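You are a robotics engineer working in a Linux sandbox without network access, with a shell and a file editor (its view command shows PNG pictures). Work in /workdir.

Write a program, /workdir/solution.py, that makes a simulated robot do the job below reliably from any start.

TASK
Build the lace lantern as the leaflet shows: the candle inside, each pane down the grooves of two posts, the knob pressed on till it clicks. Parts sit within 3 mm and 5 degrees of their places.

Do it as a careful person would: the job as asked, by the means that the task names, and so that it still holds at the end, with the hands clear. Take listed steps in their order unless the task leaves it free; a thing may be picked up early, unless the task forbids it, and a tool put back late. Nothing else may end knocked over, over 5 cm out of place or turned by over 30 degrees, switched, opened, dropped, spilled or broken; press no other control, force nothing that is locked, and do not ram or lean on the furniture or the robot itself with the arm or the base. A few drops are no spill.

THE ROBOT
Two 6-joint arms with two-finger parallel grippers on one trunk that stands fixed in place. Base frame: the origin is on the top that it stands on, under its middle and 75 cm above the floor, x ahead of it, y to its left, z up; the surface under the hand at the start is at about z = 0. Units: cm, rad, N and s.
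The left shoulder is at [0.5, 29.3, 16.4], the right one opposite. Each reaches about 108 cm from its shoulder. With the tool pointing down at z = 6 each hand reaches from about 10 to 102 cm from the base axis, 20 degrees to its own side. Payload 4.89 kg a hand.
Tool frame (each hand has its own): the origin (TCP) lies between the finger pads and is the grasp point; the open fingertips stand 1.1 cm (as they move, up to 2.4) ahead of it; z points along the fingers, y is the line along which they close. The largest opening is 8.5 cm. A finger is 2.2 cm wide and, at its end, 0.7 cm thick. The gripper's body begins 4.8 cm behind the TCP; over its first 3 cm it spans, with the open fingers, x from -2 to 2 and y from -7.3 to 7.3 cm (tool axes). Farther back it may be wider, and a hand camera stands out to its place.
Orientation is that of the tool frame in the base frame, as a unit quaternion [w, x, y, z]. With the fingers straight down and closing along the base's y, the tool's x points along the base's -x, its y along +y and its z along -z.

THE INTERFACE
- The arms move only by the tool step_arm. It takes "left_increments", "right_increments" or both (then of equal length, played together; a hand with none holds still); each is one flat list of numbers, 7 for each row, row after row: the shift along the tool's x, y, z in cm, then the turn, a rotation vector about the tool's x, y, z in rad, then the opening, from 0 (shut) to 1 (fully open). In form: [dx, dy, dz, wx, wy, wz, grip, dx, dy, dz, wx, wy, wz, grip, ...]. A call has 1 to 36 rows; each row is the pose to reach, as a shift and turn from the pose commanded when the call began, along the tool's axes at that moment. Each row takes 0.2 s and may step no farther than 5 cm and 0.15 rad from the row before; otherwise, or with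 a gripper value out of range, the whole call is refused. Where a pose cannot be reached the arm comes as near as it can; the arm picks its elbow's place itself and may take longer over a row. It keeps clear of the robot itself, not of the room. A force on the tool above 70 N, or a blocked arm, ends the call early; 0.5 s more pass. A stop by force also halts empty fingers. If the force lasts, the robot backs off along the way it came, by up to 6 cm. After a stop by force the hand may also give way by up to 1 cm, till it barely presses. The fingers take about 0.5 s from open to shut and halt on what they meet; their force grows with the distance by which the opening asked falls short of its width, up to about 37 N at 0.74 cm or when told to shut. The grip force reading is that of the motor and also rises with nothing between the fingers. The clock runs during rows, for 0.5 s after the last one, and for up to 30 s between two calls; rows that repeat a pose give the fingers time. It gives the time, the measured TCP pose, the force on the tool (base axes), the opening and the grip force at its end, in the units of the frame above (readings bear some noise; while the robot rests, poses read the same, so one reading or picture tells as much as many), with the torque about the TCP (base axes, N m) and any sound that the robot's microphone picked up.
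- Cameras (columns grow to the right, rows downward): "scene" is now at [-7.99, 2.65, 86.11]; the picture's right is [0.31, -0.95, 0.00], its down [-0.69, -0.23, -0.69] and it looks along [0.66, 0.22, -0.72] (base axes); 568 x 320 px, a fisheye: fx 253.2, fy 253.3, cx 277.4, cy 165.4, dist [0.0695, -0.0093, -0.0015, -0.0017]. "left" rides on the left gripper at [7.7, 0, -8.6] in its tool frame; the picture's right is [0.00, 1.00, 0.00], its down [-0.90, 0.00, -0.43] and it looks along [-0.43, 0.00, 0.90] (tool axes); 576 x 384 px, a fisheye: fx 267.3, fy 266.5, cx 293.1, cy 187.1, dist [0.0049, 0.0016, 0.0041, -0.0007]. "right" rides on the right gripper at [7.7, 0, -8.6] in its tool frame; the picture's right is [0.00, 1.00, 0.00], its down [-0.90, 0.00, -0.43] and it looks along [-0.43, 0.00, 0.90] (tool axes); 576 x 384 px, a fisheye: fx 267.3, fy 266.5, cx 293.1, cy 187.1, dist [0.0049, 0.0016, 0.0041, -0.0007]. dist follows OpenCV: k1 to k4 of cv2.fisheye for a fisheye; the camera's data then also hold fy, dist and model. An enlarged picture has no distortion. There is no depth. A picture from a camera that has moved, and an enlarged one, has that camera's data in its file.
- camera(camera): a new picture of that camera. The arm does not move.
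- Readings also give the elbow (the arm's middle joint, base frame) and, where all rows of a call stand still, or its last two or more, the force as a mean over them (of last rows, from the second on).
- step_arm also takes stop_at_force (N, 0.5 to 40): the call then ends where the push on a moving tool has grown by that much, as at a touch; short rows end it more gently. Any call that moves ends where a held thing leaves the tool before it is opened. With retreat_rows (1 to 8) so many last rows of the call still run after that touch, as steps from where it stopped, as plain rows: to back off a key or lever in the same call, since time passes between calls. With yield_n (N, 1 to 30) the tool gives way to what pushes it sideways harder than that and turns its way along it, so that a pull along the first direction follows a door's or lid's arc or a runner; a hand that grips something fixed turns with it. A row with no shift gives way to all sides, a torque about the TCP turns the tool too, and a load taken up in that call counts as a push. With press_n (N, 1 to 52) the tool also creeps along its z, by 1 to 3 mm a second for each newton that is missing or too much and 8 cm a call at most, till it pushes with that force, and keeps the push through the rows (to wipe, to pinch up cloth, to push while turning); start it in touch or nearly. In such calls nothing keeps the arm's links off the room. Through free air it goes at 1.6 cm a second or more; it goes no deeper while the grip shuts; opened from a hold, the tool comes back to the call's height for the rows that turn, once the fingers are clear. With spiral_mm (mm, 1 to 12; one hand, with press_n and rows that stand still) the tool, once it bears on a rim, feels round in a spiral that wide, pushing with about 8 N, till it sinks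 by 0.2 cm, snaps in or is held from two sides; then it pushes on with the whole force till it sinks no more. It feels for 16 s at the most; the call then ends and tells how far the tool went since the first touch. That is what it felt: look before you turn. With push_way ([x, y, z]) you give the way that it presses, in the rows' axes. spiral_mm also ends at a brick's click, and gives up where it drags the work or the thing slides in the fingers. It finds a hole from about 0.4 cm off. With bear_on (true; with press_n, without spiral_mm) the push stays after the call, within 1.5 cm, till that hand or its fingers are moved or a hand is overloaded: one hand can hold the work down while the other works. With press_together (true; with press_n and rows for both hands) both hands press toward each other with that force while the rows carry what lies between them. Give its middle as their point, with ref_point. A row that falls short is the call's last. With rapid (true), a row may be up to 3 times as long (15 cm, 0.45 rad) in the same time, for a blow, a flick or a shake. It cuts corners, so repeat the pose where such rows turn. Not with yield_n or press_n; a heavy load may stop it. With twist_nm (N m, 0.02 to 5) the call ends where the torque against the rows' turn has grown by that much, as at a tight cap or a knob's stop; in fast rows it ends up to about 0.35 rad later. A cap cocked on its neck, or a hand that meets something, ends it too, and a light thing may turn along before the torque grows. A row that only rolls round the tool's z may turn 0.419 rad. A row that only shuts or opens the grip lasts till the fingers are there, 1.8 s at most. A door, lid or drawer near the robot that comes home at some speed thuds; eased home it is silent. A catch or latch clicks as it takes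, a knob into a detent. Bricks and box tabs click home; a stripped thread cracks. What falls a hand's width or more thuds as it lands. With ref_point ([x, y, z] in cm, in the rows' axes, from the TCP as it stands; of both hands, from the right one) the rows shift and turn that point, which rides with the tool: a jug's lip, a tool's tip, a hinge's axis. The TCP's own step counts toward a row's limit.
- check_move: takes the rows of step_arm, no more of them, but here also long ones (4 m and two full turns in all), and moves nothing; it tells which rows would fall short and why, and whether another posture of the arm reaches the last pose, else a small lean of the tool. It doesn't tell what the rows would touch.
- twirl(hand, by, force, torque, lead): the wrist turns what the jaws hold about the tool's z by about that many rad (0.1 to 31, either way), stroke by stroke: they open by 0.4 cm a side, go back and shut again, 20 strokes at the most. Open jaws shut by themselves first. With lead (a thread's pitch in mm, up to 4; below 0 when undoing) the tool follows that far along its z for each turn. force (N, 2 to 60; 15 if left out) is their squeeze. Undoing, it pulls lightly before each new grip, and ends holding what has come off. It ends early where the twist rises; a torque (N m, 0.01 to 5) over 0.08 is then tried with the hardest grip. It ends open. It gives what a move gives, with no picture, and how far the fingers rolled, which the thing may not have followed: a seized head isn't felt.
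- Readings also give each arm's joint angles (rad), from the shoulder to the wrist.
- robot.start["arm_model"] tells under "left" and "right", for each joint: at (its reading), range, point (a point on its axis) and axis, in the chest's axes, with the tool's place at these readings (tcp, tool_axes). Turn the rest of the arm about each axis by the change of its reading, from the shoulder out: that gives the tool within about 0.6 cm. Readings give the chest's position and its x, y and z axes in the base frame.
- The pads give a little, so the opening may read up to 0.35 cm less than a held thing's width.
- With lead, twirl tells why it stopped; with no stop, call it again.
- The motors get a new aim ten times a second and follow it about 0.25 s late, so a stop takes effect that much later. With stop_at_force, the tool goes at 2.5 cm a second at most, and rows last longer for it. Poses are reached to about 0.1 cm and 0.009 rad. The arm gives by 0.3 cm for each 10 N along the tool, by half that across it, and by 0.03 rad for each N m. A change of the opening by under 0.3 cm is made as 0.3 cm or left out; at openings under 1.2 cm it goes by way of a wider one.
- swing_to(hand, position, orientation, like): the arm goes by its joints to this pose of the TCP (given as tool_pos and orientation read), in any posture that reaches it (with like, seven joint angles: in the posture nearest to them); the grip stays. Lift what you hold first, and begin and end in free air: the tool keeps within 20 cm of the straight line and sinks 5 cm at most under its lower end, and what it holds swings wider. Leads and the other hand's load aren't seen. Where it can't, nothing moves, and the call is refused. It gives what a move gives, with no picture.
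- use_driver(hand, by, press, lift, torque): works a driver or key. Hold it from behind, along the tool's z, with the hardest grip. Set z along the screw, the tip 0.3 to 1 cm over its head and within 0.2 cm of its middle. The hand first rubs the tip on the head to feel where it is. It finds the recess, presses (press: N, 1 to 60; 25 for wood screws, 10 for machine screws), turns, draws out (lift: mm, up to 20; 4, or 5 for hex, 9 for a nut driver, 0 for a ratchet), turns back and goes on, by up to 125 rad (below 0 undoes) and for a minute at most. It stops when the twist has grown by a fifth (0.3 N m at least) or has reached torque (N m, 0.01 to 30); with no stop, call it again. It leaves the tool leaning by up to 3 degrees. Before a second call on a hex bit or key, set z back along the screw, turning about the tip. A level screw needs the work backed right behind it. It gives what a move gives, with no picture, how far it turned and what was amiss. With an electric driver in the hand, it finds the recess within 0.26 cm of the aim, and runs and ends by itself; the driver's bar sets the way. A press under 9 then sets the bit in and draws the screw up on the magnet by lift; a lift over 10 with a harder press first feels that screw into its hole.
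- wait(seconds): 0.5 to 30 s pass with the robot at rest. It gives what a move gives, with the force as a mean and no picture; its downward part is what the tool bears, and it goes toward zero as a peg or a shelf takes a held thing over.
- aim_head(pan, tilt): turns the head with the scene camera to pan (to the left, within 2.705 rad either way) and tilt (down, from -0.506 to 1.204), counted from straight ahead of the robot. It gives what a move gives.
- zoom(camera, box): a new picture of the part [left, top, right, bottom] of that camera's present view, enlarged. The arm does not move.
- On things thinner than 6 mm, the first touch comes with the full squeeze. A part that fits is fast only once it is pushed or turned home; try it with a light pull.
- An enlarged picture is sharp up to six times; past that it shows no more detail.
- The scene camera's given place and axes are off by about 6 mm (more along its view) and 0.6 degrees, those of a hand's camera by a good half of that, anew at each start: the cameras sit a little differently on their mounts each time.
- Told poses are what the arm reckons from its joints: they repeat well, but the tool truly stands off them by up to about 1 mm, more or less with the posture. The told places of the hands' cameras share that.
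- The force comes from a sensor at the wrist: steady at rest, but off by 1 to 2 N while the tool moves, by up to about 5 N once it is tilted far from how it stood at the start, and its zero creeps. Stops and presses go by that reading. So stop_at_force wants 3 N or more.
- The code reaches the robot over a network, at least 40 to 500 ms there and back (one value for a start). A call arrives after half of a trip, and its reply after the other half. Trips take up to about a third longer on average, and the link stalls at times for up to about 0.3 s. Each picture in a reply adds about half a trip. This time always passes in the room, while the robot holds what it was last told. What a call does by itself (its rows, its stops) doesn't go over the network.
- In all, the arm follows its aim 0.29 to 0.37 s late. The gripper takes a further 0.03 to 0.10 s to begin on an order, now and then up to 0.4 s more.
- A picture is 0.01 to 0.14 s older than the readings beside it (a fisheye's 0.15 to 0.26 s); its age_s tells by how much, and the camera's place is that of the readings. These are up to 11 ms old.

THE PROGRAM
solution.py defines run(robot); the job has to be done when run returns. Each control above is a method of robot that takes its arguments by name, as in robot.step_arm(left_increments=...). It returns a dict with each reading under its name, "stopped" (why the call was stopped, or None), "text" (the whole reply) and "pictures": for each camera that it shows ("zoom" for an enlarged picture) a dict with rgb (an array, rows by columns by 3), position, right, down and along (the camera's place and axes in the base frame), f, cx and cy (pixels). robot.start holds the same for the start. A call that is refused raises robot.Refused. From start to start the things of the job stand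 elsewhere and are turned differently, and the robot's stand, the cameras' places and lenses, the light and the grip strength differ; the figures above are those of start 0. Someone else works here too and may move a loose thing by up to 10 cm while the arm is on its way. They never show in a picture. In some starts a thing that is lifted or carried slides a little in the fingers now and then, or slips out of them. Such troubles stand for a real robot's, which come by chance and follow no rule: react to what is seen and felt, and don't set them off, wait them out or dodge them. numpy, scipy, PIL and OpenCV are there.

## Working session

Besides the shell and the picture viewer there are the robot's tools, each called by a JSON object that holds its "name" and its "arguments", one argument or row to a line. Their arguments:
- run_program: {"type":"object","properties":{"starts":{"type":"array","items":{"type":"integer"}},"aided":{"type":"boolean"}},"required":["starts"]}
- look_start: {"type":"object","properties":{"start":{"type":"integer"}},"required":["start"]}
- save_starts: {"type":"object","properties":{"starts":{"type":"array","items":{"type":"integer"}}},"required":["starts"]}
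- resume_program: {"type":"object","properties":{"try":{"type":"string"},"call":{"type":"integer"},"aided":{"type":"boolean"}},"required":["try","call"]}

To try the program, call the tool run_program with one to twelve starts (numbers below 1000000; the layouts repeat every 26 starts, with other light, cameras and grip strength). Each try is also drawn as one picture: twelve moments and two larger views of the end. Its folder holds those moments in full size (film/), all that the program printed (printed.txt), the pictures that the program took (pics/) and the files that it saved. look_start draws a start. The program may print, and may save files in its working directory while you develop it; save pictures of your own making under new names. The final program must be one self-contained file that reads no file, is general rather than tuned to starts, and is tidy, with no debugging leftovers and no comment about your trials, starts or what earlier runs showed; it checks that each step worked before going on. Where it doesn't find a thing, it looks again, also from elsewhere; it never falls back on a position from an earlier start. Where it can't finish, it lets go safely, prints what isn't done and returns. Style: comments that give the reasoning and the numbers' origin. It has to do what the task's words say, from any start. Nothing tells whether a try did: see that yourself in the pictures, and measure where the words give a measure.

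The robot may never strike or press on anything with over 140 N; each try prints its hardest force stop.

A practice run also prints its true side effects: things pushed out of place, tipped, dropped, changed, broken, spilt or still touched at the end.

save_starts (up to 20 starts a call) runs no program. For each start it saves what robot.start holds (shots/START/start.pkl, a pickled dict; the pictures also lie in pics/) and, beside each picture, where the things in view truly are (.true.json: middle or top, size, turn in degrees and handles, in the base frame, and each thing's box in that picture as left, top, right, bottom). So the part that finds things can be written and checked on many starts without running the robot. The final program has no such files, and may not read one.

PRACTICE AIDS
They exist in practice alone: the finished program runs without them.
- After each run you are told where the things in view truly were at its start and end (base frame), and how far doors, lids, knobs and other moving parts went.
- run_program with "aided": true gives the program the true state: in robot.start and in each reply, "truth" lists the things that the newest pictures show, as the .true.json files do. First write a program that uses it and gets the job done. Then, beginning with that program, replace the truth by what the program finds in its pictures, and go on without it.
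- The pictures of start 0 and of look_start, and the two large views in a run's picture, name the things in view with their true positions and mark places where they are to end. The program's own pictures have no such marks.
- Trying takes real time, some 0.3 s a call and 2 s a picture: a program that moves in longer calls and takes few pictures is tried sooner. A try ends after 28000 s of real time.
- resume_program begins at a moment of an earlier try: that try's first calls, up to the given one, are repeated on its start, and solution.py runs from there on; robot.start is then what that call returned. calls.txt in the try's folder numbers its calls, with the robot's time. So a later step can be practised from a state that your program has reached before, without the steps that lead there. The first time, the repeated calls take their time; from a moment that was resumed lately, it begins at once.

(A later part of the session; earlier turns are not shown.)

View /workdir/pics/m1.png

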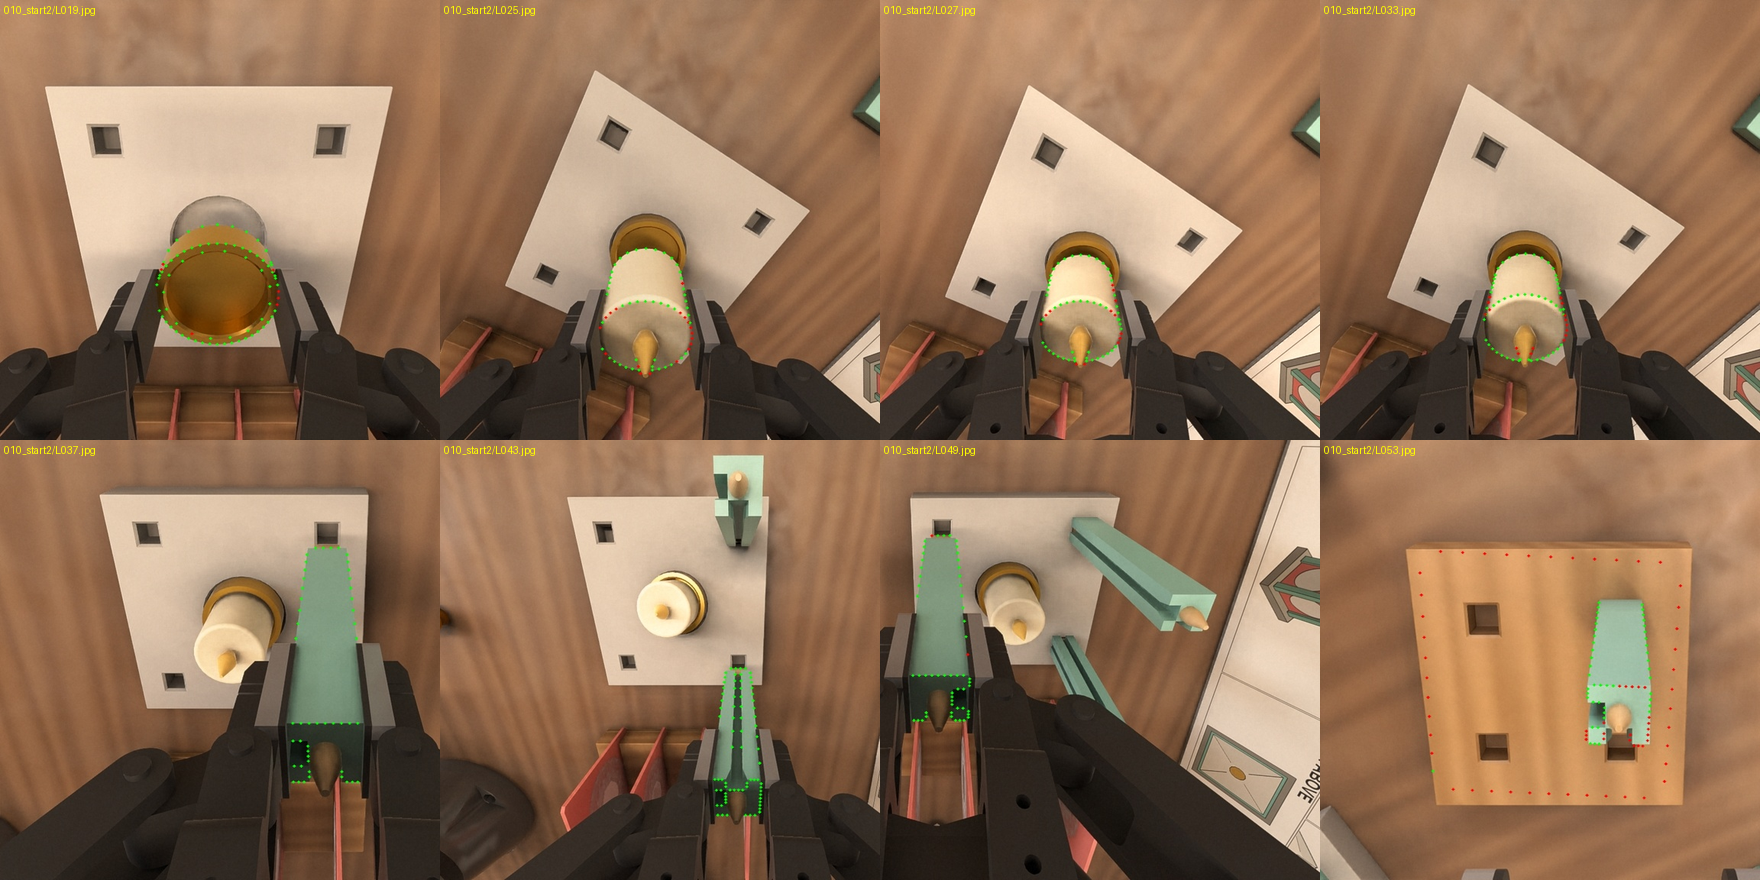

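```bash
cd /workdir/dev; ls -la; cat build.sh; wc -l p*.py; cat p0_head.py p1_geom.py p2_view.py
```

```text
total 196
drwxr-xr-x 2 agent agent  4096 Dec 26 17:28 .
drwxr-xr-x 7 agent agent  4096 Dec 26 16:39 ..
-rwxr-xr-x 1 agent agent   182 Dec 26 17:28 L.sh
-rw-r--r-- 1 agent agent  2379 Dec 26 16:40 base.py
-rwxr-xr-x 1 agent agent   324 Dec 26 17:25 build.sh
-rw-r--r-- 1 agent agent   761 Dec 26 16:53 cal0.pkl
-rw-r--r-- 1 agent agent  1818 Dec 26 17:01 col1.py
-rw-r--r-- 1 agent agent  4334 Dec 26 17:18 corners.pkl
-rw-r--r-- 1 agent agent   997 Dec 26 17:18 lib.py
-rw-r--r-- 1 agent agent  1881 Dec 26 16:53 meas1.py
-rw-r--r-- 1 agent agent  1504 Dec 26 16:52 meas2.py
-rw-r--r-- 1 agent agent  3968 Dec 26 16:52 meas3.py
-rw-r--r-- 1 agent agent  3533 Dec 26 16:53 meas4.py
-rw-r--r-- 1 agent agent   656 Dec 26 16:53 meas5.py
-rw-r--r-- 1 agent agent  1234 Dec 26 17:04 meas6.py
-rw-r--r-- 1 agent agent   690 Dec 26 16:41 mont.py
-rw-r--r-- 1 agent agent    31 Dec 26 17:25 p0_head.py
-rw-r--r-- 1 agent agent  1744 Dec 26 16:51 p1_geom.py
-rw-r--r-- 1 agent agent 13220 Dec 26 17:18 p2_view.py
-rw-r--r-- 1 agent agent  8988 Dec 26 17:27 p3_parts.py
-rw-r--r-- 1 agent agent 11020 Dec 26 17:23 p4_reach.py
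-rw-r--r-- 1 agent agent  9216 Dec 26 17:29 p5_find.py
-rw-r--r-- 1 agent agent  8177 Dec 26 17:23 p6_arm.py
-rw-r--r-- 1 agent agent 12929 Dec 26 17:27 p7_room.py
-rw-r--r-- 1 agent agent 15696 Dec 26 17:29 p8_job.py
-rw-r--r-- 1 agent agent  3425 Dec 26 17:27 p9_debug.py
-rw-r--r-- 1 agent agent   479 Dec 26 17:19 t_col.py
-rw-r--r-- 1 agent agent  1207 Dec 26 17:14 t_kin.py
-rw-r--r-- 1 agent agent  1271 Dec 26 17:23 t_plan.py
-rw-r--r-- 1 agent agent   603 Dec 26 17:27 t_seed.py
-rw-r--r-- 1 agent agent  1340 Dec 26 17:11 truth.py
-rw-r--r-- 1 agent agent   968 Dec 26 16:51 util.py
#!/bin/bash
cd /workdir/dev
cat p0_head.py p1_geom.py p2_view.py p3_parts.py p4_reach.py p5_find.py p6_arm.py p7_room.py p8_job.py > /workdir/solution.py
if [ "$1" != final ]; then cat p9_debug.py >> /workdir/solution.py; fi
python3 -c "import ast;ast.parse(open('/workdir/solution.py').read())"; wc -l /workdir/solution.py
    1 p0_head.py
   72 p1_geom.py
  269 p2_view.py
  204 p3_parts.py
  199 p4_reach.py
  177 p5_find.py
  171 p6_arm.py
  248 p7_room.py
  321 p8_job.py
   67 p9_debug.py
 1729 total
"""Builds the lace lantern."""
import itertools
import re

import cv2
import numpy as np
from scipy.spatial.transform import Rotation

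# --------------------------------------------------------------------------
# Poses: 4 x 4 matrices, in cm
# --------------------------------------------------------------------------

UP = np.array([0.0, 0.0, 1.0])
QUARTER = np.pi / 2


def pose(position=(0, 0, 0), turn=(0, 0, 0)):
    """The pose at a position, turned by a rotation vector."""
    T = np.eye(4)
    angle = np.linalg.norm(turn)
    if angle > 0:
        T[:3, :3] = cv2.Rodrigues(np.asarray(turn, float))[0]
    T[:3, 3] = position
    return T


def level(x, y, z, yaw=0.0):
    return pose((x, y, z), (0, 0, yaw))


def inverse(T):
    result = np.eye(4)
    result[:3, :3] = T[:3, :3].T
    result[:3, 3] = -T[:3, :3].T @ T[:3, 3]
    return result


def carry(T, points):
    return np.asarray(points, float) @ T[:3, :3].T + T[:3, 3]


def shifted(T, shift):
    result = T.copy()
    result[:3, 3] += shift
    return result


def turn_of(T):
    return Rotation.from_matrix(T[:3, :3]).as_rotvec()


def yaw_of(T):
    return np.arctan2(T[1, 0], T[0, 0])


def tilt_of(T):
    return np.arccos(np.clip(T[2, 2], -1, 1))


def wrap(angle, period=2 * np.pi):
    return (angle + period / 2) % period - period / 2


def unit(vectors):
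    vectors = np.asarray(vectors, float)
    return vectors / np.maximum(np.linalg.norm(vectors, axis=-1, keepdims=True), 1e-12)


def fingers_down(position, yaw, lean=0.0):
    """Tool pose with the fingers down; its camera is on the side opposite to the heading `yaw`.

    A positive lean turns the fingers, about their closing line, toward the camera's side."""
    return level(*position, yaw) @ pose(turn=(0, np.pi + lean, 0))


# --------------------------------------------------------------------------
# Pictures
# --------------------------------------------------------------------------

class View:
    """A picture with its camera. `told` is the camera's pose as the robot gives it."""

    def __init__(self, picture, mount=np.eye(4)):
        self.rgb = np.asarray(picture["rgb"])
        self.told = np.eye(4)
        axes = np.column_stack([picture["right"], picture["down"], picture["along"]])
        left, _, right = np.linalg.svd(axes)
        self.told[:3, :3], self.told[:3, 3] = left @ right, picture["position"]
        self.focal = np.array([picture["f"], picture.get("fy", picture["f"])], float)
        self.centre = np.array([picture["cx"], picture["cy"]], float)
        self.fisheye = np.asarray(picture["dist"]) if picture.get("model") == "fisheye" else None
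        self.size = np.array(self.rgb.shape[1::-1])
        self.smooth = cv2.GaussianBlur(self.rgb.astype(np.float32), (0, 0), 0.8)
        self.screens, self.table = [], None
        self.remount(mount)

    def remount(self, mount):
        self.camera = self.told @ mount
        self.eye = self.camera[:3, 3]

    def project(self, points):
        local = (np.asarray(points, float) - self.eye) @ self.camera[:3, :3]
        if self.fisheye is None:
            scale = 1 / np.maximum(local[..., 2], 1e-3)
        else:
            radius = np.maximum(np.hypot(local[..., 0], local[..., 1]), 1e-9)
            angle = np.minimum(np.arctan2(radius, local[..., 2]), 1.45)
            scale = self.bent(angle) / radius
        return local[..., :2] * scale[..., None] * self.focal + self.centre

    def bent(self, angle):
        k, square = self.fisheye, angle * angle
        return angle * (1 + square * (k[0] + square * (k[1] + square * (k[2] + square * k[3]))))

    def rays(self, pixels):
        flat = (np.asarray(pixels, float) - self.centre) / self.focal
        if self.fisheye is not None:
            radius = np.maximum(np.linalg.norm(flat, axis=-1), 1e-9)
            angles = np.linspace(0, 1.45, 300)
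            flat = flat * (np.tan(np.interp(radius, self.bent(angles), angles)) / radius)[..., None]
        return unit(np.concatenate([flat, np.ones_like(flat[..., :1])], -1) @ self.camera[:3, :3].T)

    def on_plane(self, pixels, height):
        rays = self.rays(pixels)
        return self.eye + rays * ((height - self.eye[2]) / np.minimum(rays[..., 2], -1e-3))[..., None]

    def holds(self, pixels, border=2):
        return np.all((pixels >= border) & (pixels <= self.size - 1 - border), axis=-1)

    def pixels_per_cm(self, point):
        return self.focal[0] / np.linalg.norm(point - self.eye)

    def shows(self, points, screens=(), grow=0.03):
        """Which points lie in the picture with neither the robot nor one of `screens` before them."""
        shown = self.holds(self.project(points), 3)
        if self.fisheye is not None:
            shown &= unit(points - self.eye) @ self.camera[:3, 2] > 0.55      # the lens's circle ends at 1 rad
        for screen in [*self.screens, *screens]:
            shown[shown] = ~screen.hides(points[shown], self.eye, grow)
        return shown

    def colour(self, name):
        """Where the picture has a colour class. Ratios to the table top's colour cancel the camera's cast."""
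        red, green, blue = np.moveaxis(np.log(self.smooth + 4), 2, 0)
        warm, cold = red - green - self.table[0], blue - green - self.table[1]
        return {"wood": (np.abs(warm) < 0.1) & (np.abs(cold) < 0.12) & (green > np.log(35)),
                "pale": (warm < -0.11) & (warm > -0.38) & (cold > -0.05) & (green > np.log(95)),
                "mint": (warm < -0.37) & (green > np.log(50)) & (cold < 0.32),
                "gold": (cold < -0.22) & (warm < 0.25) & (green > np.log(35)),
                "red": (warm + cold > 0.12) & (warm > -0.08) & (green > np.log(30))}[name]


def sample(image, pixels):
    """Bilinear samples of an image at an array of pixels of any shape."""
    flat = np.asarray(pixels, np.float32).reshape(-1, 2)
    padded = np.zeros((-(-max(len(flat), 1) // 1024) * 1024, 2), np.float32)
    padded[:len(flat)] = flat
    values = cv2.remap(image, padded.reshape(-1, 1024, 2), None, cv2.INTER_LINEAR,
                       borderMode=cv2.BORDER_REPLICATE)
    return values.reshape((-1,) + image.shape[2:])[:len(flat)].reshape(pixels.shape[:-1] + image.shape[2:])


# --------------------------------------------------------------------------
# Shapes: the edges a part shows and the solids that hide things behind them
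# --------------------------------------------------------------------------

class Solid:
    """A convex solid, normals . x <= offsets."""

    def __init__(self, normals, offsets):
        self.normals, self.offsets = np.asarray(normals, float), np.asarray(offsets, float)

    @staticmethod
    def box(low, high):
        return Solid(np.vstack([np.eye(3), -np.eye(3)]), np.r_[high, -np.asarray(low, float)])

    @staticmethod
    def taper(sides, radius0, z0, radius1, z1):
        """A frustum about z; the radii reach to the middles of its sides."""
        angles = 2 * np.pi * np.arange(sides) / sides
        slope = (radius1 - radius0) / (z1 - z0)
        normals = np.c_[np.cos(angles), np.sin(angles), np.full(sides, -slope)] / np.hypot(1, slope)
        offsets = np.full(sides, (radius0 - slope * z0) / np.hypot(1, slope))
        return Solid(np.vstack([normals, UP, -UP]), np.r_[offsets, z1, -z0])

    def moved(self, T):
        normals = self.normals @ T[:3, :3].T
        return Solid(normals, self.offsets + normals @ T[:3, 3])

    def hides(self, points, eye, grow=0.0):
        """Whether the lines from the points to the eye pass through the solid."""
        room = self.offsets + grow - points @ self.normals.T
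        rate = (eye - points) @ self.normals.T
        when = room / np.where(np.abs(rate) < 1e-9, 1e-9, rate)
        enter = np.where(rate < 0, when, 0).max(-1)
        leave = np.where(rate >= 0, when, 1).min(-1)
        return np.maximum(enter, 0) < np.minimum(leave, 1)


class Balls:
    """Spheres that hide things, for the robot's own links."""

    def __init__(self, middles, radii):
        self.middles, self.radii = middles, radii

    def hides(self, points, eye, grow=0.0):
        sight, middles = points - eye, self.middles - eye
        length = np.linalg.norm(sight, axis=1, keepdims=True)
        along = np.clip(sight / length @ middles.T, 0, None)
        nearest = np.minimum(along, length)
        gap = np.sum(middles ** 2, 1) - along ** 2 + (along - nearest) ** 2
        return np.any(gap < (self.radii + grow) ** 2, axis=1)


class Shape:
    def __init__(self):
        self.points, self.tangents = np.zeros((0, 3)), np.zeros((0, 3))
        self.barrels, self.solids = [], []

    def line(self, start, end, step):
        """An edge, sampled away from its ends, where other edges disturb the picture."""
        start, end = np.asarray(start, float), np.asarray(end, float)
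        count = max(2, int(round(np.linalg.norm(end - start) / step)))
        share = (np.arange(count) + 1) / (count + 1)
        self.add(start + share[:, None] * (end - start), np.tile(unit(end - start), (count, 1)))

    def loop(self, corners, step):
        for start, end in zip(corners, np.roll(corners, -1, axis=0)):
            self.line(start, end, step)

    def ring(self, radius, z, count, x=0.0, y=0.0):
        angles = 2 * np.pi * np.arange(count) / count
        cos, sin = np.cos(angles), np.sin(angles)
        self.add(np.c_[x + radius * cos, y + radius * sin, np.full(count, z)], np.c_[-sin, cos, 0 * cos])

    def barrel(self, radius0, z0, radius1, z1, count):
        """A round wall about z: its outline depends on where it is seen from."""
        self.barrels.append((radius0, z0, radius1, z1, count))
        self.solids.append(Solid.taper(20, radius0 * 0.985, z0, radius1 * 0.985, z1))

    def add(self, points, tangents):
        self.points = np.vstack([self.points, points])
        self.tangents = np.vstack([self.tangents, tangents])

    def edges(self, eye):
        """Edge points and directions that the shape itself leaves in view of an eye in its frame."""
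        points, tangents = [self.points], [self.tangents]
        for radius0, z0, radius1, z1, count in self.barrels:
            at_eye = radius0 + (radius1 - radius0) * (eye[2] - z0) / (z1 - z0)
            distance = np.hypot(eye[0], eye[1])
            if abs(at_eye) < distance:
                share = (np.arange(count) + 1) / (count + 1)
                for side in (-1, 1):
                    angle = np.arctan2(eye[1], eye[0]) + side * np.arccos(at_eye / distance)
                    way = np.array([np.cos(angle), np.sin(angle), 0])
                    start, end = radius0 * way + z0 * UP, radius1 * way + z1 * UP
                    points.append(start + share[:, None] * (end - start))
                    tangents.append(np.tile(unit(end - start), (count, 1)))
        points, tangents = np.vstack(points), np.vstack(tangents)
        hidden = np.zeros(len(points), bool)
        for solid in self.solids:
            hidden |= solid.hides(points, eye, -0.01)
        return points[~hidden], tangents[~hidden]


def square(half, z, x=0.0, y=0.0):
    return np.array([[x + half, y + half, z], [x - half, y + half, z],
                     [x - half, y - half, z], [x + half, y - half, z]])


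# --------------------------------------------------------------------------
# Fitting a shape's edges to pictures
# --------------------------------------------------------------------------

def outline(view, shape, T, screens):
    """A shape's edge points in view, their pixels, the edges' directions there, and the share in view."""
    points, tangents = shape.edges(carry(inverse(T), view.eye))
    world = carry(T, points)
    pixels = view.project(world)
    along = view.project(carry(T, points + 0.01 * tangents)) - pixels
    shown = view.shows(world, screens)
    # Edges seen nearly end on have no direction in the picture.
    keep = shown & (np.linalg.norm(along, axis=1) > 0.001 * view.pixels_per_cm(T[:3, 3]))
    return points[keep], pixels[keep], unit(along[keep]), shown.mean()


class Match:
    """For each edge point of a shape in view, the picture's edges across it within `reach` px."""

    def __init__(self, view, shape, T, reach, screens=()):
        self.view = view
        self.points, self.pixels, along, self.share = outline(view, shape, T, screens)
        self.normals = np.c_[-along[:, 1], along[:, 0]]
        steps = np.arange(-np.ceil(reach) - 2, np.ceil(reach) + 2.1, 1.0)
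        across = self.pixels[:, None] + steps[:, None] * self.normals[:, None]
        profile = sum(sample(view.smooth, across + slide * along[:, None]) for slide in (-1.5, 0, 1.5)) / 3
        slope = np.linalg.norm(profile[:, 2:] - profile[:, :-2], axis=2) / 2
        before, middle, after = slope[:, :-2], slope[:, 1:-1], slope[:, 2:]
        peak = (middle >= before) & (middle > after) & (middle > FAINTEST_EDGE)
        self.offsets = steps[2:-2] + 0.5 * (before - after) / np.minimum(before - 2 * middle + after, -1e-6) * peak
        self.strength = np.where(peak, middle / (middle + CLEAR_EDGE), 0)

    def shift(self, T):
        """How far, across the edges, the points have moved in the picture at another pose."""
        return np.sum((self.view.project(carry(T, self.points)) - self.pixels) * self.normals, axis=1)

    def misfit(self, T, spread):
        """Distance to each point's likeliest edge, and the weight that this pairing deserves."""
        gaps = self.shift(T)[:, None] - self.offsets
        likely = self.strength / (1 + (gaps / spread) ** 2) ** 2
        best = np.arange(len(gaps)), likely.argmax(axis=1)
        return gaps[best], likely[best]


FAINTEST_EDGE = 2.0     # grey levels per px; grain and wood pattern mostly stay below this
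CLEAR_EDGE = 6.0        # an edge this steep gets half of the full weight


def settle(matches, place, start, slack, spread, rounds=6):
    """Gauss-Newton on the numbers x, with a prior of width `slack` about 0.

    place(x) gives the shape's pose for every match. Returns x and its covariance."""
    x, slack = np.array(start, float), np.asarray(slack, float)
    free = np.flatnonzero(slack > 0)
    for _ in range(rounds):
        poses = place(x)
        pairs = [m.misfit(T, spread) for m, T in zip(matches, poses)]
        gaps, weights = (np.concatenate(column) for column in zip(*pairs))
        here = np.concatenate([m.shift(T) for m, T in zip(matches, poses)])
        columns = []
        for index in free:
            nudged = x.copy()
            nudged[index] += 1e-4
            columns.append((np.concatenate([m.shift(T) for m, T in zip(matches, place(nudged))]) - here) / 1e-4)
        J = np.column_stack(columns)
        weights = weights / spread ** 2
        information = J.T @ (J * weights[:, None]) + np.diag(slack[free] ** -2.0)
        x[free] -= np.linalg.solve(information, J.T @ (weights * gaps) + x[free] / slack[free] ** 2)
    place(x)
    doubt = np.zeros(len(x))
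    doubt[free] = np.sqrt(np.diag(np.linalg.inv(information)))
    return x, doubt
```

```bash
cd /workdir/dev; cat p3_parts.py p4_reach.py
```

```text
# --------------------------------------------------------------------------
# The kit. Sizes are in cm, measured in enlarged pictures of the parts. Each
# part's frame has its origin in the middle of its underside, with z up.
# --------------------------------------------------------------------------

PITCH = 5.2             # sockets, panes and frame holes lie this far from the lantern's axis
BASE_TOP = 2.2
POST_TOP = 14.2         # over the table, with the post in its socket


def circle(radius, z, count=12):
    angles = 2 * np.pi * (np.arange(count) + 0.5) / count
    return np.c_[radius * np.cos(angles), radius * np.sin(angles), np.full(count, z)]


def base_shape():
    shape = Shape()
    shape.loop(square(7.5, BASE_TOP), 0.5)
    for x, y, _ in square(PITCH, 0):
        shape.loop(square(0.615, BASE_TOP - 0.11, x, y), 0.4)       # throat, under the chamfer
    shape.solids.append(Solid.box([-7.5, -7.5, 0], [7.5, 7.5, BASE_TOP - 0.12]))
    return shape


def cup_shape():
    shape = Shape()
    shape.ring(2.4, 1.7, 48)
    shape.ring(2.1, 1.7, 16)
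    shape.ring(2.4, 0.0, 24)
    shape.barrel(2.4, 0.0, 2.4, 1.7, 3)
    return shape


def candle_shape():
    shape = Shape()
    shape.ring(1.9, 4.4, 40)
    shape.ring(1.9, 0.0, 24)
    shape.barrel(1.9, 0.0, 1.9, 4.4, 8)
    shape.barrel(0.45, 5.1, 0.08, 6.4, 3)                           # the flame
    return shape


def post_shape():
    """The grooves face +x and +y: 0.4 wide, 0.5 deep, flaring to 0.77 at the top."""
    shape = Shape()
    half, mouth, floor, foot, top = 0.9, 0.385, 0.4, 1.5, 13.5
    outline = [(-half, -half), (half, -half), (half, -mouth), (floor, -mouth), (floor, mouth), (half, mouth),
               (half, half), (mouth, half), (mouth, floor), (-mouth, floor), (-mouth, half), (-half, half)]
    shape.loop(np.array([(x, y, top) for x, y in outline]), 0.2)
    shape.loop(square(half, foot), 0.4)
    for corner in square(half, foot):
        shape.line(corner, corner + (top - foot) * UP, 1.0)
    for side in (-0.2, 0.2):
        shape.line((half, side, foot), (half, side, top - 0.7), 1.5)
        shape.line((side, half, foot), (side, half, top - 0.7), 1.5)
    shape.solids += [Solid.box([-half, -half, foot], [half, half, top]), Solid.taper(8, 0.37, top, 0.25, 14.6)]
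    return shape


def pane_shape():
    shape = Shape()
    half, thick, top, bevel = 4.75, 0.15, 11.95, 0.35
    for y in (-thick, thick):
        shape.line((bevel - half, y, top), (half - bevel, y, top), 0.45)
        for x in (-half, half):
            shape.line((x, y, bevel), (x, y, top - bevel), 1.0)
    for side in (-1, 1):
        for x, z in ((half - bevel, top), (half, top - bevel), (half, bevel)):
            shape.line((side * x, -thick, z), (side * x, thick, z), 0.1)
    shape.solids += [Solid.box([-half, -thick, bevel], [half, thick, top - bevel]),
                     Solid.box([bevel - half, -thick, 0], [half - bevel, thick, top])]
    return shape


def frame_shape():
    shape = Shape()
    shape.loop(square(6.5, 1.2), 0.6)
    shape.loop(square(3.9, 1.2), 0.6)
    shape.loop(square(6.5, 0.0), 1.5)
    for quarter in range(4):
        turned = level(0, 0, 0, quarter * QUARTER)
        shape.ring(0.62, 1.2, 6, *carry(turned, (PITCH, PITCH, 0))[:2])
        shape.solids.append(Solid.box([3.9, -6.5, 0], [6.5, 6.5, 1.2]).moved(turned))
    return shape


def roof_shape():
    """A plug 0.9 tall under the eaves fits the frame's window; the collar carries the knob's pin."""
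    shape = Shape()
    shape.loop(square(6.0, 1.3), 0.5)
    shape.loop(square(6.0, 0.9), 1.5)
    for eave, ridge in zip(square(6.0, 1.3), square(1.6, 4.1)):
        shape.line(eave, ridge, 1.2)
    shape.ring(1.3, 6.0, 20)
    shape.barrel(1.3, 4.1, 1.3, 6.0, 3)
    shape.barrel(0.3, 6.0, 0.3, 6.8, 2)
    shape.solids += [Solid.taper(4, 6.0, 0.9, 6.0, 1.3), Solid.taper(4, 6.0, 1.3, 1.6, 4.1)]
    return shape


def knob_shape():
    shape = Shape()
    shape.ring(1.38, 2.6, 36)
    shape.ring(1.38, 1.4, 36)
    shape.ring(0.8, 0.0, 12)
    shape.barrel(1.38, 1.4, 1.38, 2.6, 4)
    shape.barrel(1.38, 2.6, 0.53, 3.13, 2)
    shape.barrel(0.8, 0.0, 0.8, 1.4, 3)
    return shape


def holder_shape(half_x, half_y, height):
    shape = Shape()
    shape.loop(square(1, height) * (half_x, half_y, 1), 1.0)
    shape.solids.append(Solid.box([-half_x, -half_y, 0], [half_x, half_y, height]))
    return shape


LEAFLET_FACE = pose((0, -9.8, 0.5), (np.radians(60), 0, 0))         # an A3 sheet leaning back on a stand


def leaflet_shape():
    shape = Shape()
    shape.loop(carry(LEAFLET_FACE, [(-21, 0, 0), (21, 0, 0), (21, 30, 0), (-21, 30, 0)]), 1.2)
    shape.solids.append(Solid.box([-21, 0, -0.3], [21, 30, 0]).moved(LEAFLET_FACE))
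    return shape


def block(low, high, T=np.eye(4)):
    """A box for clearance checks: its middle's pose and its half sizes."""
    low, high = np.asarray(low, float), np.asarray(high, float)
    return T @ pose((low + high) / 2), (high - low) / 2


def column(half, z0, z1):
    return block((-half, -half, z0), (half, half, z1))


class Kind:
    """What is known of one kind of thing.

    colour: its colour class; period: the yaw after which it looks the same (0 if round);
    skin: points on it that show that colour; halo: points just off it, which don't;
    blocks: boxes around it; holds: the kind and the poses of the parts that stand in it."""

    def __init__(self, name, shape, colour, period, skin, halo, blocks, holds=(None, ())):
        self.name, self.shape, self.colour, self.period = name, shape, colour, period
        self.skin, self.halo = np.reshape(skin, (-1, 3)), np.reshape(halo, (-1, 3))
        self.blocks, self.holds = blocks, holds
        # Points at most 2.5 cm apart that fill its boxes.
        self.points = np.vstack([carry(T, list(itertools.product(*(np.linspace(-h, h, 2 + int(h / 1.25)) for h in half))))
                                 for T, half in blocks])
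        self.height = self.points[:, 2].max()


class Piece:
    """One thing on the table. A part has its `slot` once it is built in."""

    def __init__(self, kind, T):
        self.kind, self.T, self.slot, self.holder = kind, T, None, None

    def solids(self):
        return [solid.moved(self.T) for solid in self.kind.shape.solids]

    def blocks(self):
        return [(self.T @ T, half) for T, half in self.kind.blocks]

    def points(self):
        return carry(self.T, self.kind.points)


BASE = Kind("base", base_shape(), "pale", QUARTER,
            np.vstack([circle(4.0, 2.2, 8), square(6.7, 2.2), circle(6.7, 2.2, 12)]),
            np.vstack([circle(11.5, 2.2), square(9, 2.2)]), [column(7.5, 0, 2.2)])
CUP = Kind("cup", cup_shape(), "gold", 0, np.vstack([circle(2.1, 1.7), circle(1, 1, 4)]), circle(3.9, 1.0),
           [column(2.4, 0, 1.7)])
CANDLE = Kind("candle", candle_shape(), "pale", 0, np.vstack([circle(1.4, 4.4, 8), circle(1.2, 2, 6)]),
              circle(3.8, 2.5), [column(1.9, 0, 4.4), column(0.5, 4.4, 6.4)])
POST = Kind("post", post_shape(), "mint", QUARTER, [(0, 0, z) for z in (4, 6.5, 9, 11.5)], [],
            [column(0.9, 1.5, 13.5), column(0.6, 0, 14.65)])
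PANE = Kind("pane", pane_shape(), "red", np.pi,
            [(x, 0, z) for x in (-4.2, 0, 4.2) for z in (10.6, 11.5)] + [(-4.2, 0, 6), (4.2, 0, 6)], [],
            [block((-4.75, -0.15, 0), (4.75, 0.15, 11.95))])
FRAME = Kind("frame", frame_shape(), "mint", QUARTER,
             [carry(level(0, 0, 0, k * QUARTER), [(5.2, y, 1.2) for y in (-3.6, -1.2, 1.2, 3.6)]) for k in range(4)],
             np.vstack([circle(2.5, 1.2, 6), circle(10, 1.2, 8)]),
             [block((3.9, -6.5, 0), (6.5, 6.5, 1.2), level(0, 0, 0, k * QUARTER)) for k in range(4)])
ROOF = Kind("roof", roof_shape(), "pale", QUARTER,
            np.vstack([circle(3.0, 3.0, 6), circle(5.2, 1.7, 8), square(5.2, 1.7)]),
            np.vstack([circle(9.5, 1.3), square(7.2, 1.3)]),
            [column(6.0, 0, 2.0), column(4.9, 0, 3.0), column(3.3, 0, 3.6), column(2.4, 0, 4.1),
             column(1.3, 0, 6.0), column(0.3, 0, 7.0)])
KNOB = Kind("knob", knob_shape(), "gold", 0, np.vstack([circle(1.0, 2.2, 8), circle(0.4, 2.8, 3)]), circle(2.8, 1.8),
            [column(0.8, 0, 1.4), column(1.4, 1.4, 3.13)])
BOARD = Kind("post board", holder_shape(5.5, 5.5, 2.2), "mint", QUARTER, [], [(0, 0, 7), *circle(7.5, 7, 8)],
             [column(5.5, 0, 2.2)], (POST, [level(x, y, 0.7) for x, y, _ in square(3, 0)]))
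RACK = Kind("pane rack", holder_shape(4, 9, 3), "red", np.pi, [], square(1, 11.5) * (6.5, 8, 1),
            [block((-4, -9, 0), (4, 9, 3))], (PANE, [level(0, y, 0.6) for y in (-6.75, -2.25, 2.25, 6.75)]))
LEAFLET = Kind("leaflet", leaflet_shape(), "pale", 2 * np.pi,
               carry(LEAFLET_FACE, [(x, y, 0) for x in (-19, -9, 0, 9, 19) for y in (2, 10, 26)]),
               [(x, -13, 0) for x in (-18, -9, 0, 9, 18)] + [(-24, -8, 0), (24, -8, 0)],
               [block((-21, 0, -4), (21, 30, 0), LEAFLET_FACE), block((-21, 2, 0), (21, 10, 22))])


# --------------------------------------------------------------------------
# Reach and clearance. The controller doesn't keep the arms off the room, so
# every move is first tried on this model. Lengths follow the robot's arm_model.
# --------------------------------------------------------------------------

UPPER_ARM, FOREARM, WRIST, HAND = 42.5, 39.2, 10.0, 24.2
SHOULDER_IN, ELBOW_IN, WRIST_IN = 13.8, 0.7, 13.4       # sideways offsets, toward the trunk
SHOULDER_SWEEP = 21.8                                   # the shoulder's cap circles this far out
# The joints' ranges less a reserve, and short of the stretched elbow and the folded wrist.
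JOINT_LOW = np.array([-2.9, -1.6, 0.3, -1.1, 0.35, -2.95])
JOINT_HIGH = np.array([2.9, 1.9, 2.8, 4.7, 2.79, 2.95])
LINK_RADII = np.array([6.0, 5.5, 6.0, 4.3, 4.3, 4.3, 4.3])
LINK_SPHERES = (4, 8, 4, 9, 4, 3, 5)
FULL_OPENING = 8.52
LINK_MARGIN = 1.2       # covers the links' estimated thickness and a first sighting's error
SELF_MARGIN = 1.0
TRAVEL_MARGIN = 2.0     # the hand lags its aim at speed and cuts corners by about 1 cm


def fingertip(width):
    """How far the tips stand ahead of the TCP: they swing on links 5.7 cm long."""
    return 2.4 - 5.7 * (1 - np.sqrt(1 - (width / 11.4 - 0.1) ** 2))


def hand_spheres(*widths):
    """Rows of x, y, z, radius in the tool frame: the camera, then pads and finger links at these openings."""
    spheres = [(7.7, 0, -10.0, 2.8), (4.5, 0, -12.0, 2.8)]
    for width, side in itertools.product(widths, (-1, 1)):
        tip, half = fingertip(width), width / 2
        spheres += [(x, side * (half + radius), tip - back, radius)
                    for x in (-0.65, 0.65) for back, radius in ((0.45, 0.45), (1.7, 0.5), (3.0, 0.65))]
        spheres += [(0, side * (half + 1.6), tip - 5.2, 1.7), (0, side * (4.2 + 0.15 * width), -7.0, 2.1)]
    return np.array(spheres)


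class Boxes:
    """Obstacles: boxes, each with a pose, half sizes and a rounding radius."""

    def __init__(self, blocks):
        self.axes = np.hstack([b[0][:3, :3] for b in blocks]).astype(np.float32)
        self.middles = np.concatenate([b[0][:3, 3] @ b[0][:3, :3] for b in blocks]).astype(np.float32)
        self.halves = np.concatenate([b[1] for b in blocks]).astype(np.float32)
        self.roundings = np.array([b[2] if len(b) > 2 else 0 for b in blocks], np.float32)

    def distances(self, points):
        outside = np.abs(points.reshape(-1, 3).astype(np.float32) @ self.axes - self.middles) - self.halves
        outside = np.maximum(outside, 0) ** 2
        distances = np.sqrt(outside[:, 0::3] + outside[:, 1::3] + outside[:, 2::3]) - self.roundings
        return distances.reshape(points.shape[:-1] + (-1,))


def rod(start, end, radius):
    along = unit(end - start)
    across = unit(np.cross(along, np.eye(3)[np.abs(along).argmin()]))
    T = pose((start + end) / 2)
    T[:3, :3] = np.column_stack([across, np.cross(along, across), along])
    return T, np.array([0, 0, np.linalg.norm(end - start) / 2]), radius


def between(T0, T1, count):
    """Poses on the straight way from one pose to another, both included."""
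    turn, shift = turn_of(inverse(T0) @ T1), T1[:3, 3] - T0[:3, 3]
    return np.array([shifted(T0 @ pose(turn=share * turn), share * shift) for share in np.linspace(0, 1, count)])


class Linkage:
    """One arm's six joints, in the posture that it starts in: elbow up, hand below the wrist."""

    def __init__(self, side, root):
        self.side, self.root = side, np.asarray(root, float)
        self.foot = rod(self.root * (1, 1, 0), self.root + UP, 7.0)

    def plane(self, heading):
        cos, sin = np.cos(heading), np.sin(heading)
        return np.stack([cos, sin, 0 * cos], -1), self.side * np.stack([-sin, cos, 0 * cos], -1)

    def joints(self, poses):
        """Joint rows for tool poses, or None if one is out of reach."""
        poses = np.reshape(poses, (-1, 4, 4))
        x, z = poses[:, :3, 0], poses[:, :3, 2]
        wrist = poses[:, :3, 3] - HAND * z - self.root
        radius = np.hypot(wrist[:, 0], wrist[:, 1])
        if radius.min() < WRIST_IN + 3:
            return None
        heading = np.arctan2(wrist[:, 1], wrist[:, 0]) - self.side * np.arcsin(WRIST_IN / radius)
        ahead, inward = self.plane(heading)
        link = unit(self.side * np.cross(z, inward))
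        out, up = np.sum((wrist - WRIST * link) * ahead, 1), wrist[:, 2] - WRIST * link[:, 2]
        elbow = np.arccos(np.clip((out ** 2 + up ** 2 - UPPER_ARM ** 2 - FOREARM ** 2) / (2 * UPPER_ARM * FOREARM), -1, 1))
        lean = np.arctan2(out, up) - np.arctan2(FOREARM * np.sin(elbow), UPPER_ARM + FOREARM * np.cos(elbow))
        dip = np.arctan2(-link[:, 2], np.sum(link * ahead, 1))
        roll = self.side * np.arctan2(np.sum(np.cross(x, link) * z, 1), -np.sum(link * x, 1))
        q = np.column_stack([wrap(self.side * heading), lean, elbow, lean + elbow - dip,
                             np.arccos(np.clip(np.sum(z * inward, 1), -1, 1)), roll])
        reached = np.all((q >= JOINT_LOW) & (q <= JOINT_HIGH)) and np.abs(np.diff(q, axis=0)).max(initial=0) < 1.5
        return q if reached else None

    def chain(self, q):
        """Tool poses for joint rows, and the two ends of each link."""
        turn, lean, elbow, pitch, swivel, roll = np.reshape(q, (-1, 6)).T[:, :, None]
        ahead, inward = self.plane(self.side * turn[:, 0])
        knee = self.root + UPPER_ARM * (np.sin(lean) * ahead + np.cos(lean) * UP)
        cuff = knee + FOREARM * (np.sin(lean + elbow) * ahead + np.cos(lean + elbow) * UP)
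        dip = lean + elbow - pitch
        link = np.cos(dip) * ahead - np.sin(dip) * UP
        z = np.cos(swivel) * inward - np.sin(swivel) * (np.sin(dip) * ahead + np.cos(dip) * UP)
        x = -np.cos(roll) * link - self.side * np.sin(roll) * np.cross(z, link)
        wrist = cuff + WRIST_IN * inward + WRIST * link
        poses = np.tile(np.eye(4), (len(z), 1, 1))
        poses[:, :3] = np.stack([x, np.cross(z, x), z, wrist + HAND * z], -1)
        cap = (SHOULDER_SWEEP - LINK_RADII[0]) * inward
        links = [(self.root + 0 * cap, self.root + cap), (self.root + SHOULDER_IN * inward, knee + SHOULDER_IN * inward),
                 (knee + cap, knee), (knee + ELBOW_IN * inward, cuff + ELBOW_IN * inward),
                 (cuff - inward, cuff + WRIST_IN * inward), (wrist - (WRIST + 2.5) * link, wrist),
                 (wrist - 3 * z, wrist + (HAND - 10) * z)]
        return poses, np.array(links)

    def spheres(self, q, hand):
        """Middles (for each joint row) and radii of the spheres that fill the links and `hand`."""
        poses, links = self.chain(q)
        middles = [start[:, None] + np.linspace(0, 1, count)[:, None] * (end - start)[:, None]
                   for (start, end), count in zip(links, LINK_SPHERES)]
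        middles.append(hand[:, :3] @ poses[:, :3, :3].transpose(0, 2, 1) + poses[:, None, :3, 3])
        return np.concatenate(middles, 1), np.r_[np.repeat(LINK_RADII, LINK_SPHERES), hand[:, 3]]

    def blocks(self, q):
        """The arm as an obstacle."""
        (T,), links = self.chain(q)
        return ([rod(start[0], end[0], radius) for (start, end), radius in zip(links, LINK_RADII)] +
                [block((-2, -7.3, -8), (2, 7.3, 2.4), T), block((0, -2.8, -14), (10.5, 2.8, -7), T)])


class Clearance:
    """How an arm fits among obstacles, with its hand opened to `widths` and the points `load` in it."""

    def __init__(self, linkage, blocks, widths, margin, load=np.zeros((0, 3))):
        self.linkage, self.boxes, self.foot = linkage, Boxes(blocks), Boxes([linkage.foot])
        self.hand = np.vstack([hand_spheres(*widths), np.c_[load, np.zeros(len(load))]])
        self.bulky = sum(LINK_SPHERES) + 2                          # links and camera, before the fingers
        self.wanted = np.r_[np.full(self.bulky, max(LINK_MARGIN, margin - 0.5)), np.full(len(self.hand) - 2, margin)]

    def spare(self, q):
        """For each joint row, the room beyond the margin between each sphere and each obstacle."""
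        middles, radii = self.linkage.spheres(q, self.hand)
        room = self.boxes.distances(middles) - (radii + self.wanted)[:, None]
        # From the last link on, the arm can also meet its own foot, shoulder and upper arm.
        inner, outer = sum(LINK_SPHERES[:2]), sum(LINK_SPHERES[:-1])
        own = np.linalg.norm(middles[:, outer:, None] - middles[:, None, :inner], axis=3) - radii[:inner]
        own = np.concatenate([own, self.foot.distances(middles[:, outer:])], 2).min(2) - radii[outer:] - SELF_MARGIN
        return np.dstack([room, np.pad(own, ((0, 0), (outer, 0)), constant_values=99)])

    def rating(self, poses):
        """What it costs to work at these poses, and their joint rows: tight spots and joints near their ends count."""
        q = self.linkage.joints(poses)
        if q is None:
            return np.inf, None
        spare = self.spare(q).min(axis=(0, 2))
        room = spare[:self.bulky].min()
        if spare[self.bulky:].min() < 0 or room < -0.6:
            return np.inf, None
        strain = np.maximum(0.3 - np.minimum(q - JOINT_LOW, JOINT_HIGH - q).min(0), 0).sum()
        return max(2 - room, 0) ** 2 + 6 * strain, q

    def route(self, start, goal, detours=60):
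        """Legs of joint rows from one posture to another, or None.

        Where either end is closer to a thing than the margin, the way may be just as close to it."""
        allowed = np.minimum(self.spare(np.array([start, goal])).min(0), 0) - 0.1

        def clear(leg):
            return leg is not None and np.all(self.spare(leg) >= allowed)

        def swing(q0, q1):
            return np.linspace(q0, q1, 2 + int(np.abs(q1 - q0) @ (25, 20, 15, 8, 8, 4)))

        def rise(q, height):
            (T,), _ = self.linkage.chain(q)
            climb = height - T[2, 3]
            return q[None] if climb < 0.5 else self.linkage.joints(between(T, shifted(T, climb * UP), 2 + int(climb / 2)))

        ends = []
        for height in (0, 14, 20, 26, 31, 36, 42, 48):
            first, last = rise(start, height), rise(goal, height)
            if clear(first) and clear(last):
                ends.append((first, last))
                if clear(swing(first[-1], last[-1])):
                    return [first, swing(first[-1], last[-1]), last[::-1]]
        chance = np.random.default_rng(0)
        for attempt in range(detours if ends else 0):
            first, last = ends[chance.integers(len(ends))]
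            # A stop somewhere between the ends, with the hand drawn in or raised.
            via = first[-1] + chance.uniform(-0.2, 1.2, 6) * (last[-1] - first[-1])
            bend = chance.uniform(-0.6, 0.3), chance.uniform(-0.5, 0.5)
            via = np.clip(via + (0, bend[0], bend[1], sum(bend), 0, 0), JOINT_LOW, JOINT_HIGH)
            if clear(via[None]) and clear(swing(first[-1], via)) and clear(swing(via, last[-1])):
                return [first, swing(first[-1], via), swing(via, last[-1]), last[::-1]]
        return None
```

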